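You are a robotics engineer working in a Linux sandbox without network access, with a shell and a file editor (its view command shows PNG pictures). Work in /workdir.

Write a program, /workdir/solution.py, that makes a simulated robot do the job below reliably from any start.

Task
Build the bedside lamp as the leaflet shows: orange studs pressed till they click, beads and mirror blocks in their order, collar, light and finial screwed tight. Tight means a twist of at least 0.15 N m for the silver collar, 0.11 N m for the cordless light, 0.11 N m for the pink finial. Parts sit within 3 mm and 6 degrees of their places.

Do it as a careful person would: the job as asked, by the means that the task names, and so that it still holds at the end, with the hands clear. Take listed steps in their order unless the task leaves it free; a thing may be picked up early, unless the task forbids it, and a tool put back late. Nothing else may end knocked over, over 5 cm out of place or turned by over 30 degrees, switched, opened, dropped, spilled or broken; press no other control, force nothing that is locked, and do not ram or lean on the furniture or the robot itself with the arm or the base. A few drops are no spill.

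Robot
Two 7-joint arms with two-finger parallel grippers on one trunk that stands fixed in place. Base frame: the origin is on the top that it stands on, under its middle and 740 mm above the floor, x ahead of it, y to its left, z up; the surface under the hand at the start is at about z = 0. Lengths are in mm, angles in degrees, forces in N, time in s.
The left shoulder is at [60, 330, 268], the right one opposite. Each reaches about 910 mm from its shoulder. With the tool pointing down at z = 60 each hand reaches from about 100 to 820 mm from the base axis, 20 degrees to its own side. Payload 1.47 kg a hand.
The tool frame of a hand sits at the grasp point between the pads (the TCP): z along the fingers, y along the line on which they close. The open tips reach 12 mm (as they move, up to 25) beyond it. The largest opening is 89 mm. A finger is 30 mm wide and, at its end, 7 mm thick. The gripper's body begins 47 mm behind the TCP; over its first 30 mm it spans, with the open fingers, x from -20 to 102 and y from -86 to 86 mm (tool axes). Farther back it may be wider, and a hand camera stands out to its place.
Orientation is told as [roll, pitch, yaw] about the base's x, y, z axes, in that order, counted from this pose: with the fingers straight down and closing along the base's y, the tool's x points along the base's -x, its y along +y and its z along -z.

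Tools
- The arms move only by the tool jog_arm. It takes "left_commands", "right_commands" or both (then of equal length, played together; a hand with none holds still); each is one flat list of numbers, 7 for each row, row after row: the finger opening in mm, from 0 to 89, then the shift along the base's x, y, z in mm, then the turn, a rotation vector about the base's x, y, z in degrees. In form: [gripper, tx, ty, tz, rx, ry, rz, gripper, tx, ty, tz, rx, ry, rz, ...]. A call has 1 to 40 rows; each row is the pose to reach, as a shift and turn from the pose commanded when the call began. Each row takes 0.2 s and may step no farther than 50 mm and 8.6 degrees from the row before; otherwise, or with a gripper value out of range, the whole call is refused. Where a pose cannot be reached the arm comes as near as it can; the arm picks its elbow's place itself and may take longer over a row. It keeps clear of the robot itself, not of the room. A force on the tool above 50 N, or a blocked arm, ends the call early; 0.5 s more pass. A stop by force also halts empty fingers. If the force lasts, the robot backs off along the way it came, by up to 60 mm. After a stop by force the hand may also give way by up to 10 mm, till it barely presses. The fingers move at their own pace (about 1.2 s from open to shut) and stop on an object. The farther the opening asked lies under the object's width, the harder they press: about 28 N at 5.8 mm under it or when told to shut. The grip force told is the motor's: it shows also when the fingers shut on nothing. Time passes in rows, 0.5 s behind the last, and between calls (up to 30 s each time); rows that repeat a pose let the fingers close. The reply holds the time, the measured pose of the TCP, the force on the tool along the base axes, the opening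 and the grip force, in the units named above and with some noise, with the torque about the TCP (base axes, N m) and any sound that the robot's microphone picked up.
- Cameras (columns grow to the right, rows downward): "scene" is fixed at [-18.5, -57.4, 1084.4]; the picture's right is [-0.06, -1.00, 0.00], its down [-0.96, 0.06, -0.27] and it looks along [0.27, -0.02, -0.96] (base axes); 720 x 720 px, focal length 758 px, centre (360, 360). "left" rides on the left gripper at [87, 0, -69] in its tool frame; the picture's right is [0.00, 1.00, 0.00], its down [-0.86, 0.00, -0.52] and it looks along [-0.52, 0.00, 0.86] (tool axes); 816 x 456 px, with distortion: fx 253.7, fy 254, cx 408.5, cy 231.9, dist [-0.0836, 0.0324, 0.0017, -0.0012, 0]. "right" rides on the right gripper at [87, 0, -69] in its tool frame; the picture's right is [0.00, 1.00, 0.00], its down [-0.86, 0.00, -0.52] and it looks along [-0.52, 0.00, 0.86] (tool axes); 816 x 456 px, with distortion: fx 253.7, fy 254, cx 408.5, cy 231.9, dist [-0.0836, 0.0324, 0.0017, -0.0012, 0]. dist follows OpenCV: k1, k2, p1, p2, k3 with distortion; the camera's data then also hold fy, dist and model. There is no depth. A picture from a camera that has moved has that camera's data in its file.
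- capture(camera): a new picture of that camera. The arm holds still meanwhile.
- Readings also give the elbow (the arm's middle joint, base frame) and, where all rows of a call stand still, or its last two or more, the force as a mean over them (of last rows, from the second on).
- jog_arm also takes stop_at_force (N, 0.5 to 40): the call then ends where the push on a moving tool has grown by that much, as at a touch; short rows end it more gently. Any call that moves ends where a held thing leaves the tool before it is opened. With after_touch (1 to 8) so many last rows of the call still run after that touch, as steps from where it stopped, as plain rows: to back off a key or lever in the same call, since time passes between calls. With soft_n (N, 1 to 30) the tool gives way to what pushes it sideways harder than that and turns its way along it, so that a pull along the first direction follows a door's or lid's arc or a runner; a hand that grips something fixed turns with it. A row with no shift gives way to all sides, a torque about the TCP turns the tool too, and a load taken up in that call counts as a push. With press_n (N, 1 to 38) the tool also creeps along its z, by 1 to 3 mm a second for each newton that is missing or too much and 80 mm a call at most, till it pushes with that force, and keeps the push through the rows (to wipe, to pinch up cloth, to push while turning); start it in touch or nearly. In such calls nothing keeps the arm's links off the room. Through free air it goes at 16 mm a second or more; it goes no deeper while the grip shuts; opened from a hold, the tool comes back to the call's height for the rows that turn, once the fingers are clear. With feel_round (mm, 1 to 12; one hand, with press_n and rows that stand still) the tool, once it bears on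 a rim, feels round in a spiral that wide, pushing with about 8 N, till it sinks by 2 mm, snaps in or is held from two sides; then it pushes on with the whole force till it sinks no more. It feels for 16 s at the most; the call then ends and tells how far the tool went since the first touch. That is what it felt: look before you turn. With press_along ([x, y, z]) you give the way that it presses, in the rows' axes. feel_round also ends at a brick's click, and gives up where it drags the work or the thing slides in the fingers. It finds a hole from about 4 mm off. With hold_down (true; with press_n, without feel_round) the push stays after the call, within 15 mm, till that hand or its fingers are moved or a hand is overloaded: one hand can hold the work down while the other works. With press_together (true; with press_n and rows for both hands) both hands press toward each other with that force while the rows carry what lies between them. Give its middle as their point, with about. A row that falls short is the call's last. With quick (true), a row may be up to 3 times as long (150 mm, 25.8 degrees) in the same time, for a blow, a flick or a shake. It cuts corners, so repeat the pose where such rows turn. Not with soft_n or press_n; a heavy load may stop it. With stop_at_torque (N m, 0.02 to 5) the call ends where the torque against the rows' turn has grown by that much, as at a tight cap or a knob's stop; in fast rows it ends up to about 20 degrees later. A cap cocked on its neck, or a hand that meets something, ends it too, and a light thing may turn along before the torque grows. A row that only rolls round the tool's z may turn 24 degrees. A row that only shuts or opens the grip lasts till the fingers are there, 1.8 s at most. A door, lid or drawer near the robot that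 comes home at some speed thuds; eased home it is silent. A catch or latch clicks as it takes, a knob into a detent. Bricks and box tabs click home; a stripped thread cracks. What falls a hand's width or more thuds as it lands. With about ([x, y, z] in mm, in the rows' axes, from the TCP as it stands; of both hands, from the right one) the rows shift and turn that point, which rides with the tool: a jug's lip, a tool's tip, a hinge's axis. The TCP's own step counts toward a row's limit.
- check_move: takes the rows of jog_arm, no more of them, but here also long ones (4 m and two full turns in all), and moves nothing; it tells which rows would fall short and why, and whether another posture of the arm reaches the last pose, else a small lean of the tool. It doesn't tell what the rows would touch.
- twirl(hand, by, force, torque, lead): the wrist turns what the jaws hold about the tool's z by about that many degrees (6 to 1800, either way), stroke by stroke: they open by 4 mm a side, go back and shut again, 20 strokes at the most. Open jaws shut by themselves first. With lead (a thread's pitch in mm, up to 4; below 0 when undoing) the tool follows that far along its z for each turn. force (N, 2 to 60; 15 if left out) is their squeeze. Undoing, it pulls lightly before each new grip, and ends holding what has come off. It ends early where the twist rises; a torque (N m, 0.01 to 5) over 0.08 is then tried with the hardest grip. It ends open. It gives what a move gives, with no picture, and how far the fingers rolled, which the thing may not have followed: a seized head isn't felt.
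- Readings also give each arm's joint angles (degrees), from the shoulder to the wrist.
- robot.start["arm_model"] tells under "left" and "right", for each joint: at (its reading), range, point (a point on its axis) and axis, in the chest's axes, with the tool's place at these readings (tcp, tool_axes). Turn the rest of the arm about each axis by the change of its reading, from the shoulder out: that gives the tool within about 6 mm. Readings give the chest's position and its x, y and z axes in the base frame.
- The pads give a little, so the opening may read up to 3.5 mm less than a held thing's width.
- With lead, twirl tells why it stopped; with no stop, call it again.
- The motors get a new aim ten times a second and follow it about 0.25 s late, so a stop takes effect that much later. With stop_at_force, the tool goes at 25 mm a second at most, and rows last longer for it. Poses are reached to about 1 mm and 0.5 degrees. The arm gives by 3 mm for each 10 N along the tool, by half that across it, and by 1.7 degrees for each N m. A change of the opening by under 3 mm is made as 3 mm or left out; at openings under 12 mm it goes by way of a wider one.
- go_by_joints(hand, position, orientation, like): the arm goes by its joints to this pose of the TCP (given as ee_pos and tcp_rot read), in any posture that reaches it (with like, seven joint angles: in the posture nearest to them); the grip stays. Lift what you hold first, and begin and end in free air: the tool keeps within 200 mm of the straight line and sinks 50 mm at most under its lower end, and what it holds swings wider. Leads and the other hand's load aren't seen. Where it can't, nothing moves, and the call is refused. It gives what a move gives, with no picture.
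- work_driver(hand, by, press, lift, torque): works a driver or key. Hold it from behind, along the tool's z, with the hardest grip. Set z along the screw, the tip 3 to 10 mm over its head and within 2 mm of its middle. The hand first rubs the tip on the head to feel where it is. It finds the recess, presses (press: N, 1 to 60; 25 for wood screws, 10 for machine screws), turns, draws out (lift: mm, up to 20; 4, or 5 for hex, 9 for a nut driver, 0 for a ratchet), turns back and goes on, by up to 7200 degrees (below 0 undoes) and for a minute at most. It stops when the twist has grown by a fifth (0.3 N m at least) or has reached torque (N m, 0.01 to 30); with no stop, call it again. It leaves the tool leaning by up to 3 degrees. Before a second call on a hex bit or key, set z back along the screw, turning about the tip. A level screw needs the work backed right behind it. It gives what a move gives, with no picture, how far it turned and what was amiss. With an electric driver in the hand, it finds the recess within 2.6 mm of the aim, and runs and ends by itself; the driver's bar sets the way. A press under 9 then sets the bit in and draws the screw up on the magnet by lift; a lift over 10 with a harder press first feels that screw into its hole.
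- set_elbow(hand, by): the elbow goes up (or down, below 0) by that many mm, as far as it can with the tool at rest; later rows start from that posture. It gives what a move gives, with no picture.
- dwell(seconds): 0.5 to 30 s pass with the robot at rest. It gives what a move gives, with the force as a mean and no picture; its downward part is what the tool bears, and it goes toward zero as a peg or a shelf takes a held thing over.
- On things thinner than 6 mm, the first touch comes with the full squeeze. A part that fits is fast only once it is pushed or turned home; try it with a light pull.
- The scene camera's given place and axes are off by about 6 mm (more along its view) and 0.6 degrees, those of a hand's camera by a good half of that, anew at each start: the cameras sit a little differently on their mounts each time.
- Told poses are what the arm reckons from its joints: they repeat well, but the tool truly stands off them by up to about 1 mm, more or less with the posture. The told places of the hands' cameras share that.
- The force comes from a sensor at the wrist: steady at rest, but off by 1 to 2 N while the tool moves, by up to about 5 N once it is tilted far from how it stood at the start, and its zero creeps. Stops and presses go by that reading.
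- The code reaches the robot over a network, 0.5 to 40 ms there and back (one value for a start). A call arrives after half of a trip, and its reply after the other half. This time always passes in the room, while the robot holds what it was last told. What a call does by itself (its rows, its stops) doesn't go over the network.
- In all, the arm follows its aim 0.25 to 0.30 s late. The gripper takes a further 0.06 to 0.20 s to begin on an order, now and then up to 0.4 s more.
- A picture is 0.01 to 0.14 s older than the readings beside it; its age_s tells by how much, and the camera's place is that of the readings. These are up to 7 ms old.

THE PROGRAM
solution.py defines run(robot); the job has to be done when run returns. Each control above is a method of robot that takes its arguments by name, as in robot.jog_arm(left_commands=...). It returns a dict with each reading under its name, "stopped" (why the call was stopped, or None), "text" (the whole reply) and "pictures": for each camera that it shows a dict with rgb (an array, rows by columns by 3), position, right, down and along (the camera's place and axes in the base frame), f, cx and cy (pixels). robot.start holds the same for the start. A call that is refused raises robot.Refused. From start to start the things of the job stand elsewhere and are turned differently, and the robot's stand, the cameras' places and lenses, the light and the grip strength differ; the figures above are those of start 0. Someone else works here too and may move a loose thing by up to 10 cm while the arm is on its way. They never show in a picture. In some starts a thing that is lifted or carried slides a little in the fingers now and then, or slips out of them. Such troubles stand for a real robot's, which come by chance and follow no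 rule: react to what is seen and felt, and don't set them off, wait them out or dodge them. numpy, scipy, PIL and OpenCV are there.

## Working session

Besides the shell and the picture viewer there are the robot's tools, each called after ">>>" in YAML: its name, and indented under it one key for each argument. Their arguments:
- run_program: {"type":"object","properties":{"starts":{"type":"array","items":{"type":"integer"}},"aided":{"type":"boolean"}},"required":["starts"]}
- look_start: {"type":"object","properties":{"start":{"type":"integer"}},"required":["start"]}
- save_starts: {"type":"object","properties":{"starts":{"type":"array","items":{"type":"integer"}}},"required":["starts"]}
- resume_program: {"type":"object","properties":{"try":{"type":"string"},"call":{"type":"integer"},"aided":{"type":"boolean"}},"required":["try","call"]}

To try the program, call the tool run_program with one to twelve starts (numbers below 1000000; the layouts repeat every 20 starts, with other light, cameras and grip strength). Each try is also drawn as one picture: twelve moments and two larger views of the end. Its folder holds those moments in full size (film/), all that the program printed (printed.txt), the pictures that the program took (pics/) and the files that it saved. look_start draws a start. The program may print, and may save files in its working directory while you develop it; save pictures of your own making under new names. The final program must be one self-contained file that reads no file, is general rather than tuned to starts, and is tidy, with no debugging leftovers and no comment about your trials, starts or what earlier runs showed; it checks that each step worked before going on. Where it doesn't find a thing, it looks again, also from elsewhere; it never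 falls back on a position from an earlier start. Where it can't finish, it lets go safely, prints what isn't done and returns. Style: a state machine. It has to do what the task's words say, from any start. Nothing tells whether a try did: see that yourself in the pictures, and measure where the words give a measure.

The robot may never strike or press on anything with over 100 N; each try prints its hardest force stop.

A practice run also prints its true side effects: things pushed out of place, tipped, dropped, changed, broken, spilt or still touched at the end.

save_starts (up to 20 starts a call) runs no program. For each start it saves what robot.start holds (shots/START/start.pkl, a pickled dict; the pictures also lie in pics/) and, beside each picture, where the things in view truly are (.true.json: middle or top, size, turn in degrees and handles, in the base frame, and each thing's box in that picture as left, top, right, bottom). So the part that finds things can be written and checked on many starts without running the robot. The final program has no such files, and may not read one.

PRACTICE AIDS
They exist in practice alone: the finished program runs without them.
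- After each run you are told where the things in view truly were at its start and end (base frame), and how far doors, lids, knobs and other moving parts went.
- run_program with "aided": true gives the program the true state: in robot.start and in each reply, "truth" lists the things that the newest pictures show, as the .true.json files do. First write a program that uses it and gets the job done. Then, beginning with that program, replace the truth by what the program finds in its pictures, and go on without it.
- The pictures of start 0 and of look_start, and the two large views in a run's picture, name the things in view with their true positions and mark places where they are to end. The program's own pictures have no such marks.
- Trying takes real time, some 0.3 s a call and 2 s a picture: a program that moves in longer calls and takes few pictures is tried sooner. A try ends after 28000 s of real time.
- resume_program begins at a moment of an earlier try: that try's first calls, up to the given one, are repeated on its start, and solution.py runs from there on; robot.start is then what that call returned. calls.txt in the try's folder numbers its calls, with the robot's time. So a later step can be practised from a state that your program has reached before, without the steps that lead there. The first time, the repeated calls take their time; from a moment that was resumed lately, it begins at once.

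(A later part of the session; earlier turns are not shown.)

```bash
cd /workdir; ls; wc -l src/*.py solution.py
```

```text
__pycache__
build.py
cam.py
crops.py
data.py
dev
final_v8.py
hx.py
kin.py
lamp.py
lint.py
mont.py
pics
pr.sh
runs
shots
solution.py
src
src_v2
src_v3
src_v4
src_v5
src_v7
start0
tr.sh
tt.py
   112 src/a_geometry.py
   136 src/b_robot.py
   214 src/c_kit.py
   249 src/d_vision.py
   228 src/e_room.py
   290 src/f_arm.py
   149 src/g_plans.py
   524 src/h_builder.py
    29 src/z_dev.py
  1871 solution.py
  3802 total
```

```bash
cd /workdir; cat src/h_builder.py
```

```text
# ----------------------------------------------------------------------------- the job

OVERVIEW = ((290, 400, 340, 180, 16), (290, 130, 340, 180, 16), (230, 130, 340, 180, -10), (330, 400, 340, 180, -15),
            (350, 60, 240, 180, 0), (350, 60, 330, 90, 0), (350, 60, 330, 270, 0), (350, 60, 240, 20, 0),
            (350, 0, 400, 180, 0))
MOST_SETBACKS, MOST_STATES = 14, 160     # in one step of the leaflet
FEELING_PUSH, STUD_PUSH, HARDEST_PUSH = 8, 30, 40
TROUBLES = (Setback, ArithmeticError, AttributeError, LookupError, TypeError, ValueError, cv2.error)
MOST_SQUARING = 13     # by which shutting the fingers can turn a block


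class LampBuilder:
    """The state machine: each state does one thing, checks it and returns the next state."""

    def __init__(self, robot):
        self.room = Room()
        self.arms = left, right = [Arm(robot, side, self.room) for side in ("left", "right")]
        left.other, right.other = right, left
        self.room.columns = left.chain.column + right.chain.column
        self.arm = left
        self.part = None         # the part that is being worked on
        self.begin_step()

    def begin_step(self):
        self.setbacks = self.states = 0
        self.room.begin_step()
        self.home = False        # sound or touch have told that the step's part is home
        self.searched = False    # it did not show in its place and has been looked for round the lamp
        self.thread_left = 0.0   # how far it has yet to be screwed

    @property
    def step(self):
        return self.room.step

    def run(self):
        state = self.survey
        while state:
            note('STATE', state.__name__, len(self.room.built), 'sb', self.setbacks, 't', round(time.time() - T0), round(self.arm.reply['time']))  # DEV
            self.states += 1
            for arm in self.arms:
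                arm.variety = min(self.setbacks, 4)
            try:
                state = state()
            except TROUBLES as setback:
                isinstance(setback, Setback) or note('CRASH', traceback.format_exc())  # DEV
                self.report(setback)
                state = self.recover
            if state and (self.setbacks > MOST_SETBACKS or self.states > MOST_STATES):
                state = self.give_up()

    def report(self, setback):
        print(f"Step {len(self.room.built) + 1}: {setback}.")
        note('SETBACK', setback)  # DEV
        self.setbacks += 1
        self.room.may_lean = self.setbacks < 7

    def enter(self, approaches):
        """Takes an arm to the start of the first approach that the robot confirms."""
        refused = []
        for approach in approaches:
            if not any(map(approach.is_like, refused)):
                self.arm = approach.arm.other
                self.arm.park()
                self.arm = approach.arm
                if self.arm.reaches(approach):
                    return approach
                refused.append(approach)
                if len(refused) > 8:
                    break
        raise Setback("no arm can get there")

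    # Finding things

    def free_arms(self):
        return [arm for arm in self.arms if not arm.load]

    def look_from(self, approaches):
        approach = self.enter(approaches)
        self.arm.opening = FULL_OPEN
        self.arm.move(approach.position, approach.frame)
        if self.arm.width < FULL_OPEN - 1.5:
            self.arm.set_opening(FULL_OPEN)
        return self.arm.look()

    def look_at(self, point, distance, earlier, subject=None):
        """A picture of a point, from another side than the earlier ones."""
        arms, solids = self.free_arms(), self.room.solids(subject)
        nearest = max(arms, key=lambda arm: arm.sign * point[1] + 60 * (arm is self.arm))
        return self.look_from(chain(viewpoints([nearest], point, distance, earlier, solids, subject),
                                    viewpoints(arms, point, distance + 70, earlier, solids, subject)))

    def overview(self):
        """Pictures of the whole mat and what lies round it."""
        views, aside = [], 25 * heading(100 * self.setbacks) * (self.setbacks > 0)
        turns = np.array([0, -20, 20, -40, 40, -60, 60])
        for arm, (x, y, z, yaw, lean) in product(self.free_arms(), OVERVIEW):
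            position = np.array([x, arm.sign * y, max(z, self.room.top() + 60)]) + aside
            frames = np.array([hand_frame(arm.sign * yaw + turned, lean) for turned in turns])
            approaches = list(cheapest([arm], np.tile(position, (len(turns), 1)), frames, np.abs(turns) / 4,
                                       [(FULL_OPEN, 0, 0)], self.room.solids()))
            if approaches:
                views.append(self.look_from(approaches))
        return views

    def at_hand(self):
        """The parts that lie loose or are held."""
        return self.room.loose + [arm.load for arm in self.arms if arm.load]

    def missing(self):
        room = self.room
        needed = Counter([step.kind for step in LEAFLET[len(room.built):]] + [room.lamp] * (room.base is None))
        needed.subtract(part.kind for part in self.at_hand())
        return list(needed.elements())

    def find_missing(self, views, around=None):
        for large in (True, False):
            self.room.search([kind for kind in self.missing() if kind.large == large], views, around)

    def lose(self, part):
        """Forgets a part that is not where it seemed to be; it is looked for near by and everywhere in turn."""
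        self.room.loose.remove(part)
        self.room.phantoms.append(part)
        self.room.last_seen = part.centre if len(self.room.phantoms) % 2 else None
        raise Setback(f"the {part.kind.name} is not where it was")

    def survey(self):
        """Finds the mat, the base and every part, and calibrates the cameras on them and on the fingers."""
        room, mounts = self.room, [arm.mount for arm in self.arms]
        views = self.overview()
        fingers = [(view.fingers, [view], FIXED) for view in views]
        adjust(fingers, (24, 16, 10, 6, 3), mounts)
        room.measure_mat(views)
        marks = [resting(kind, spot, room.floor(spot)) for kind in (STUD, PINK_BEAD, BLUE_BEAD)
                 for spot in room.spots(kind, views)[:4]]
        adjust(fingers + [(mark, room.best_views(mark.centre, views, most=30), SLIDING) for mark in marks],
               (12, 10, 8, 6, 4, 3), mounts)
        room.measure_mat(views)
        self.find_missing(views)
        adjust(fingers + [(part, room.best_views(part.centre, views, most=30), SLIDING)
                          for part in room.parts() if part.tilt < 1], (3, 2, 2, 2), mounts)
        note('mounts', *[m.error.round(1) for m in mounts], 'mat', room.mat.centre - room.mat.half, room.mat.centre + room.mat.half, 'missing', [k.name for k in self.missing()])  # DEV
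        for part in room.parts(): audit('survey', part, views)  # DEV
        if room.base is None or len(self.missing()) > 4:
            room.base, room.loose = None, []
            raise Setback("the kit does not show")
        return self.choose

    def search(self):
        """Looks for what is missing: first round where it was, then everywhere."""
        room, kind, known = self.room, self.step.kind, list(self.room.loose)
        around, room.last_seen = room.last_seen, None
        if around is None:
            views = self.overview()
        else:
            views = []
            for _ in range(3):
                views.append(self.look_at(around * [1, 1, 0] + UP * MAT_TOP, 340 if kind.large else 230, views))
            room.forget_moved(views, around)
        self.find_missing(views, around)
        for part in room.loose: part in known or audit('found', part, views)  # DEV
        strays = [part for part in room.loose if part.kind is kind and part not in known]
        if room.unchecked and strays and kind not in self.missing():
            self.part = strays[0]
            return self.examine
        if around is None and (room.base is None or self.lacks_part()):
            room.phantoms, room.unchecked = [], room.unchecked or room.base is not None
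            raise Setback(f"the {kind.name if room.base else 'lamp'} is nowhere to be seen")
        return self.choose

    def lacks_part(self):
        return all(part.kind is not self.step.kind for part in self.at_hand())

    def choose(self):
        """Decides what to do next for the leaflet's step."""
        room = self.room
        if len(room.built) == len(LEAFLET):
            return self.finish
        if room.base and room.unchecked:
            return self.check
        if room.last_seen is not None or room.base is None or self.lacks_part():
            return self.search
        for arm in self.arms:
            if arm.load:
                self.arm = arm
                return self.carry if self.is_ready(arm.load) and self.setbacks % 3 < 2 else self.set_down
        parts = [part for part in room.loose if part.kind is self.step.kind]
        if self.step.kind is SHADE:
            overhung = [part for part in room.loose if part.kind is FINIAL and apart(part.foot, room.base.foot) < 140]
            parts = overhung or parts
        if self.part not in parts or self.setbacks % 4 == 3:
            self.part = min(parts, key=lambda part: (part is self.part, apart(part.centre, self.arm.position)))
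        return self.examine

    def examine(self):
        """Looks at the part from close by, from side after side, till it is sure how it lies."""
        part, views = self.part, []
        point = part.at(part.kind.grip) if part.kind is SHADE else part.centre
        for distance in (130, 100, 100, 100):
            views.append(self.look_at(point, distance, views, part))
            if len(views) > 1:
                best, *others = self.room.locate(part.kind, part.centre, views)
                audit('examine', best, views, [(round(p.tilt), round(p.evidence)) for p in [best] + others[:4]])  # DEV
                sure = best.score > SURE_SCORE - 0.015 * self.setbacks
                expected = best.is_same(part) and angle_between(best.axis, part.axis) < 10
                if best.score < LEAST_SCORE or not (sure or expected) or best.centre[0] > self.room.rail:
                    self.lose(part)
                rivals = [other for other in others if angle_between(other.axis, best.axis) > 20]
                if sure and all(rival.evidence < 0.7 * best.evidence for rival in rivals):
                    break
        part.foot, part.frame, part.score = best.foot, best.frame, best.score
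        self.room.unchecked = False
        return self.pick

    # Handling loose parts

    def is_ready(self, load):
        return load.kind is self.step.kind and can_fit(load, self.room)

    def hover(self, approaches):
        """Brings the opened fingers to right before a part."""
        approach = self.enter(approaches)
        self.arm.opening = approach.opening
        self.arm.move(approach.position + approach.way_out * 45, approach.frame)
        return approach

    def close_on(self, part, position, frame):
        """Goes the last stretch, shuts the fingers and tells whether they hold the part."""
        arm, opening = self.arm, self.arm.opening
        arm.move(position, frame, stop_at_force=10)
        arm.set_opening(0)
        if abs(arm.width - part.kind.width) > 4.5:
            arm.set_opening(opening)
            return False
        arm.load = part.seen_from(arm.position, arm.frame)
        arm.load.foot[1] -= arm.load.at(part.kind.grip)[1]
        return True

    def sight_load(self, view):
        """The load as the picture shows it, shifted across its axis."""
        arm = self.arm
        part = arm.held
        adjust([(part, [view], np.c_[part.frame.T[:2] * 2, np.zeros((2, 3))])], (6, 4, 3, 2, 2))
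        rate(part, [view])
        in_hand(arm, view, part)  # DEV
        return part.seen_from(arm.position, arm.frame)

    def pick(self):
        """Takes the part up after a last look; if it is hemmed in, its nearest neighbour comes first."""
        room, part = self.room, self.part
        approaches = grips(self.arms, part)
        best = next(approaches, None)
        if best is None:
            near = [other for other in room.loose if other is not part and apart(other.centre, part.centre) < 150]
            if not near:
                self.lose(part)
            self.part = min(near, key=lambda other: apart(other.centre, part.centre) - other.kind.radius)
            return self.examine
        approach = self.hover(chain([best], approaches))
        note('   grip', part.seen_from(approach.position, approach.frame).at(part.kind.grip).round(1), (part.axis @ approach.frame).round(2), 'opening', approach.opening, 'cost', round(approach.cost, 1))  # DEV
        arm, view, before = self.arm, self.arm.look(), part.foot
        adjust([(slide(part, [view], 4.0), [view], SLIDING[:2])], (3, 2, 2))
        audit('hover', rate(part, [view]), [view], (part.foot - before).round(1))  # DEV
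        if rate(part, [view]).score < LEAST_SCORE * 0.8:
            self.lose(part)
        room.last_seen = part.centre
        if not self.close_on(part, approach.position + part.foot - before, approach.frame):
            raise Setback(f"the fingers did not close on the {part.kind.name}")
        room.loose.remove(part)
        room.last_seen, self.home, self.searched, self.thread_left = None, False, False, part.kind.travel
        straight = part.tilt < 8 or not part.kind.large      # a tipped shade sits crooked in the fingers
        if straight and self.is_ready(arm.load):
            arm.load = self.sight_load(arm.look())
        arm.rise()
        return self.carry if straight and self.is_ready(arm.load) else self.set_down

    def set_down(self):
        """Puts the load on a free spot of the mat, to be looked at and taken anew."""
        arm = self.arm
        approach = self.enter(set_downs(arm))
        arm.move(approach.position + UP * 25, approach.frame)
        self.sight_load(arm.look())  # DEV
        arm.jog(approach.position - UP * 1.5, approach.frame, pace=3.0, stop_at_force=4)
        if not arm.is_at(approach.position, approach.frame, 18.0):
            raise Setback("the way down to the mat is blocked")
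        self.part = landed(arm.release())
        note('   set down', self.part.centre.round(), 'tilt', round(self.part.tilt))  # DEV
        self.room.loose.append(self.part)
        arm.rise()
        return self.choose

    # Fitting a part to the lamp

    def sight_lamp(self, view):
        """Brings the lamp's place up to date, by its base or, under the shade, by its top part."""
        room, whole = self.room, self.step.kind not in (SHADE, FINIAL)
        mark = room.on_base(Part(room.lamp, np.zeros(3), np.eye(3)) if whole else room.built[-1])
        before, fits = mark.foot, []
        for angle in (0, 8, -8, 16, -16) if whole else (0,):
            if all(fit.score < SURE_SCORE for fit in fits):
                fits.append(slide(Part(mark.kind, before, turn(UP * angle) @ mark.frame), [view], 6.0))
                adjust([(fits[-1], [view], SLIDING)], (3, 2, 2))
                rate(fits[-1], [view])
        mark = max(fits, key=lambda fit: fit.score)
        audit('lamp', mark, [view], (mark.foot - before).round(1), len(fits))  # DEV
        if mark.score < LEAST_SCORE + 0.03 * (mark is not fits[0]):
            return False
        room.base.foot = room.base.foot + mark.foot - before
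        if whole:
            room.base.frame = mark.frame
        return True

    def lose_lamp(self):
        self.arm.rise()
        self.room.base, self.room.last_seen = None, self.room.base.foot
        raise Setback("the lamp is not where it was")

    def over_place(self, height):
        """Where the TCP is when the load's foot stands this high over its place."""
        return self.room.place.at(height) - self.arm.frame @ self.arm.load.foot

    def height_left(self):
        return (self.arm.position - self.over_place(0))[2]

    def carry(self):
        """Brings the load right over its pin or post, watching both."""
        arm, step = self.arm, self.step
        approach = self.enter(fittings(arm))
        last, sighted = step.lead_in + 8, False
        for height in (last + 22, last) if self.height_left() > last + 40 else (last,):
            view = arm.look()
            seen = self.sight_load(view)
            if (np.linalg.norm(seen.foot - arm.load.foot) > 2.5 + self.setbacks / 4
                    or seen.score < 0.45 * arm.load.score and self.setbacks < 2):
                self.report(f"the {step.kind.name} has slid in the fingers")
                return self.set_down
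            if step.kind is not SHADE:
                view.cover(arm.held.points())
            sighted |= self.sight_lamp(view)
            if not sighted:
                self.lose_lamp()
            arm.move(self.over_place(height), approach.frame, stop_at_force=8)
        return self.set_stud if step.kind is STUD else self.start_thread if step.kind.twist else self.slide_on

    def set_stud(self):
        """Feels the stud onto its pin and presses as hard as the grip allows."""
        arm = self.arm
        self.room.clicks = 0
        arm.feel_down(STUD_PUSH, 3)
        note('    left %.1f off %.1f' % (self.height_left(), apart(arm.position, self.over_place(0))))  # DEV
        if not self.room.clicks and (self.height_left() > 4.5 or apart(arm.position, self.over_place(0)) > 5):
            raise Setback("the stud did not find its pin")
        return self.let_go

    def press_stud(self):
        """Presses on a stud that has not clicked, with the shut fingers."""
        frames, over_stud = [hand_frame(yaw) for yaw in range(0, 360, 15)], self.room.place.at(STUD.height + 2)
        approach = self.enter(from_above(self.arms, over_stud, UP * tip_reach(0.0), frames, 0.0))
        arm, touch = self.arm, approach.position - UP * 2
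        arm.set_opening(0)
        arm.move(touch + UP * 14, approach.frame)
        arm.jog(touch - UP * 4, pace=1.5, stop_at_force=4)
        note('    touch %.1f' % (arm.position - touch)[2])  # DEV
        if not arm.stopped:
            self.room.unchecked = False
            raise Setback("the stud is not on its pin")
        arm.press_for_click(HARDEST_PUSH)
        arm.rise(8)
        arm.set_opening(STUD.width + SPREAD)
        if not self.room.clicks:
            self.report("the stud did not click")
        return self.check

    def slide_on(self):
        """Feels the load onto the post, and lowers it as far as the hand can follow."""
        arm, step = self.arm, self.step
        lowest = 0 if self.room.lean else max(MAT_TOP + POST_TOP - POST_IN_HAND - self.over_place(0)[2], 0)
        for _ in range(5):
            arm.jog(arm.position + UP * (lowest - self.height_left()), pace=1.5, stop_at_force=4)
            touch = self.height_left()
            if touch > lowest + 4:
                arm.feel_down(FEELING_PUSH, 4)
            note('    left %.1f lowest %.1f' % (self.height_left(), lowest))  # DEV
            if self.height_left() < lowest + 4:
                break
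            if self.height_left() > max(touch - 3, step.lead_in - 8):
                raise Setback(f"the {step.kind.name} did not slide on")
        self.home = not step.kind.square or self.height_left() < 4
        return self.let_go

    def start_thread(self):
        """Sets the load on its thread; once that has caught, the load stands low and resists a pull."""
        arm, kind = self.arm, self.step.kind
        arm.jog(self.over_place(0), pace=1.2, stop_at_force=5)
        note('    left %.1f' % self.height_left())  # DEV
        if self.height_left() > kind.travel + 0.9:
            arm.feel_down(FEELING_PUSH, 3)
            note('    left %.1f' % self.height_left())  # DEV
            if self.height_left() > kind.travel + 0.9 and not arm.is_held_back():
                raise Setback(f"the {kind.name} did not find its thread")
        return self.screw

    def screw(self):
        """Turns the part down its thread till the twist has risen to what holds it tight."""
        arm, kind, seat = self.arm, self.step.kind, self.over_place(0)[2]
        arm.relax()
        self.room.unchecked, arm.load, arm.opening = True, None, kind.width + SPREAD
        height = arm.position[2]
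        for _ in range(5):
            lead = kind.pitch if height > seat else 0.0
            arm.call("twirl", hand=arm.side, by=720, force=25, torque=kind.twist, lead=lead)
            note('    rolled', arm.reply.get('fingers rolled'), arm.reply.get('strokes'))  # DEV
            advance = kind.pitch * arm.rolled / 360
            self.thread_left, height = self.thread_left - advance, max(height - advance, seat)
            if "torque asked" in (arm.stopped or ""):
                self.home, self.thread_left = self.thread_left < 0.7, 0.0
            if arm.stopped:
                break
            if abs(height - arm.position[2]) > 1.5:
                arm.nudge(UP * (height - arm.position[2]), stop_at_force=5)
        if not self.home:
            self.report(f"the {kind.name} may not be tight yet")
        arm.set_opening(kind.width + SPREAD)
        return self.check

    def let_go(self):
        self.room.unchecked = True
        self.part = self.arm.release()
        return self.check

    def check(self):
        """Looks, from up to three sides, whether the step's part sits in its place."""
        room, kind, arm = self.room, self.step.kind, self.arm
        views, sighted, part = [], False, None
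        while len(views) < 3 and not part:
            if views or room.lean or apart(arm.position, room.place.foot) > 30:
                views.append(self.look_at(room.place.at(kind.height * 0.8), 90, views, room.place))
            else:
                arm.rise(50 if kind is STUD else np.inf)
                views.append(arm.look())
            sighted = sighted or self.sight_lamp(views[-1])
            part = room.locate_fitted(views)
        if not (part or sighted):
            self.lose_lamp()
        if not part and (kind.large or not self.searched):
            self.searched, room.last_seen, room.unchecked = True, room.place.foot, not kind.large
            self.report(f"the {kind.name} does not show in its place")
            return self.search
        released, self.part = self.part, part or room.place
        askew = kind.square and (abs(self.askew(released)) > 2.5 or abs(self.askew(self.part)) > 10)
        if askew and self.home and self.setbacks < 10:
            self.home = False
            self.report(f"the {kind.name} stands askew")
        if not (room.clicks if kind is STUD else self.home):
            return self.press_stud if kind is STUD and self.setbacks % 3 < 2 else self.take_hold
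        room.built.append(Part(kind, self.step.place, room.base.frame.T @ self.part.frame))
        self.begin_step()
        return self.choose

    def askew(self, block):
        return wrap(block.yaw - self.room.base.yaw, 90)

    def take_hold(self):
        """Grips the part where it should sit: to feel it there, to turn a block square or to try a snap or thread."""
        room, kind = self.room, self.step.kind
        correction = np.clip(self.askew(self.part), -MOST_SQUARING, MOST_SQUARING) * kind.square
        place = Part(kind, room.place.at(kind.travel), turn(-UP * correction) @ self.part.frame)
        approach = self.hover(grip for grip in grips(self.arms, place) if not (kind is STUD or kind.twist)
                              or can_fit(place.seen_from(grip.position, grip.frame), room))
        if not self.close_on(place, approach.position, approach.frame):
            room.unchecked = False
            raise Setback(f"the {kind.name} is not on the lamp")
        if kind.twist:
            return self.screw
        if kind is STUD:
            room.clicks = 1      # if it holds and does not pop, it has clicked unheard
            return self.let_go if self.arm.is_held_back() and room.clicks else self.set_stud
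        self.home = True
        return self.let_go

    # Setbacks and the end

    def sits_on_lamp(self):
        """Whether the load is on its pin, post or thread, where the hand must not pull at it."""
        arm, step = self.arm, self.step
        if self.room.base is None or arm.load.kind is not step.kind or apart(arm.position, self.over_place(0)) >= 6:
            return False
        sunk = step.lead_in - self.height_left()
        return sunk > 6 or sunk > -4 and arm.is_held_back()

    def recover(self):
        """Gets the hand free and up, and starts over on the step."""
        room, arm = self.room, self.arm
        if arm.load and self.sits_on_lamp():
            return self.let_go
        if room.base and room.last_seen is not None and apart(room.last_seen, room.place.foot) < 12:
            room.unchecked = True
        arm.stand()
        arm.rise()
        return self.choose if room.base or room.loose or room.built or arm.load else self.survey

    def finish(self):
        for self.arm in self.arms:
            self.arm.park()
        print("The lamp is built.")

    def give_up(self):
        """Lets go of what is held, takes the hands away and tells what is left to do."""
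        for self.arm in self.arms:
            with suppress(*TROUBLES):
                if self.arm.load and self.sits_on_lamp():
                    self.let_go()
                elif self.arm.load:
                    self.set_down()
            with suppress(*TROUBLES):
                self.arm.park()
        left = [step.kind.name for step in LEAFLET[len(self.room.built):]]
        print("Not done:", ", ".join(left or ["taking the hands clear"]) + ".")


def run(robot):
    LampBuilder(robot).run()
    dump()  # DEV
```

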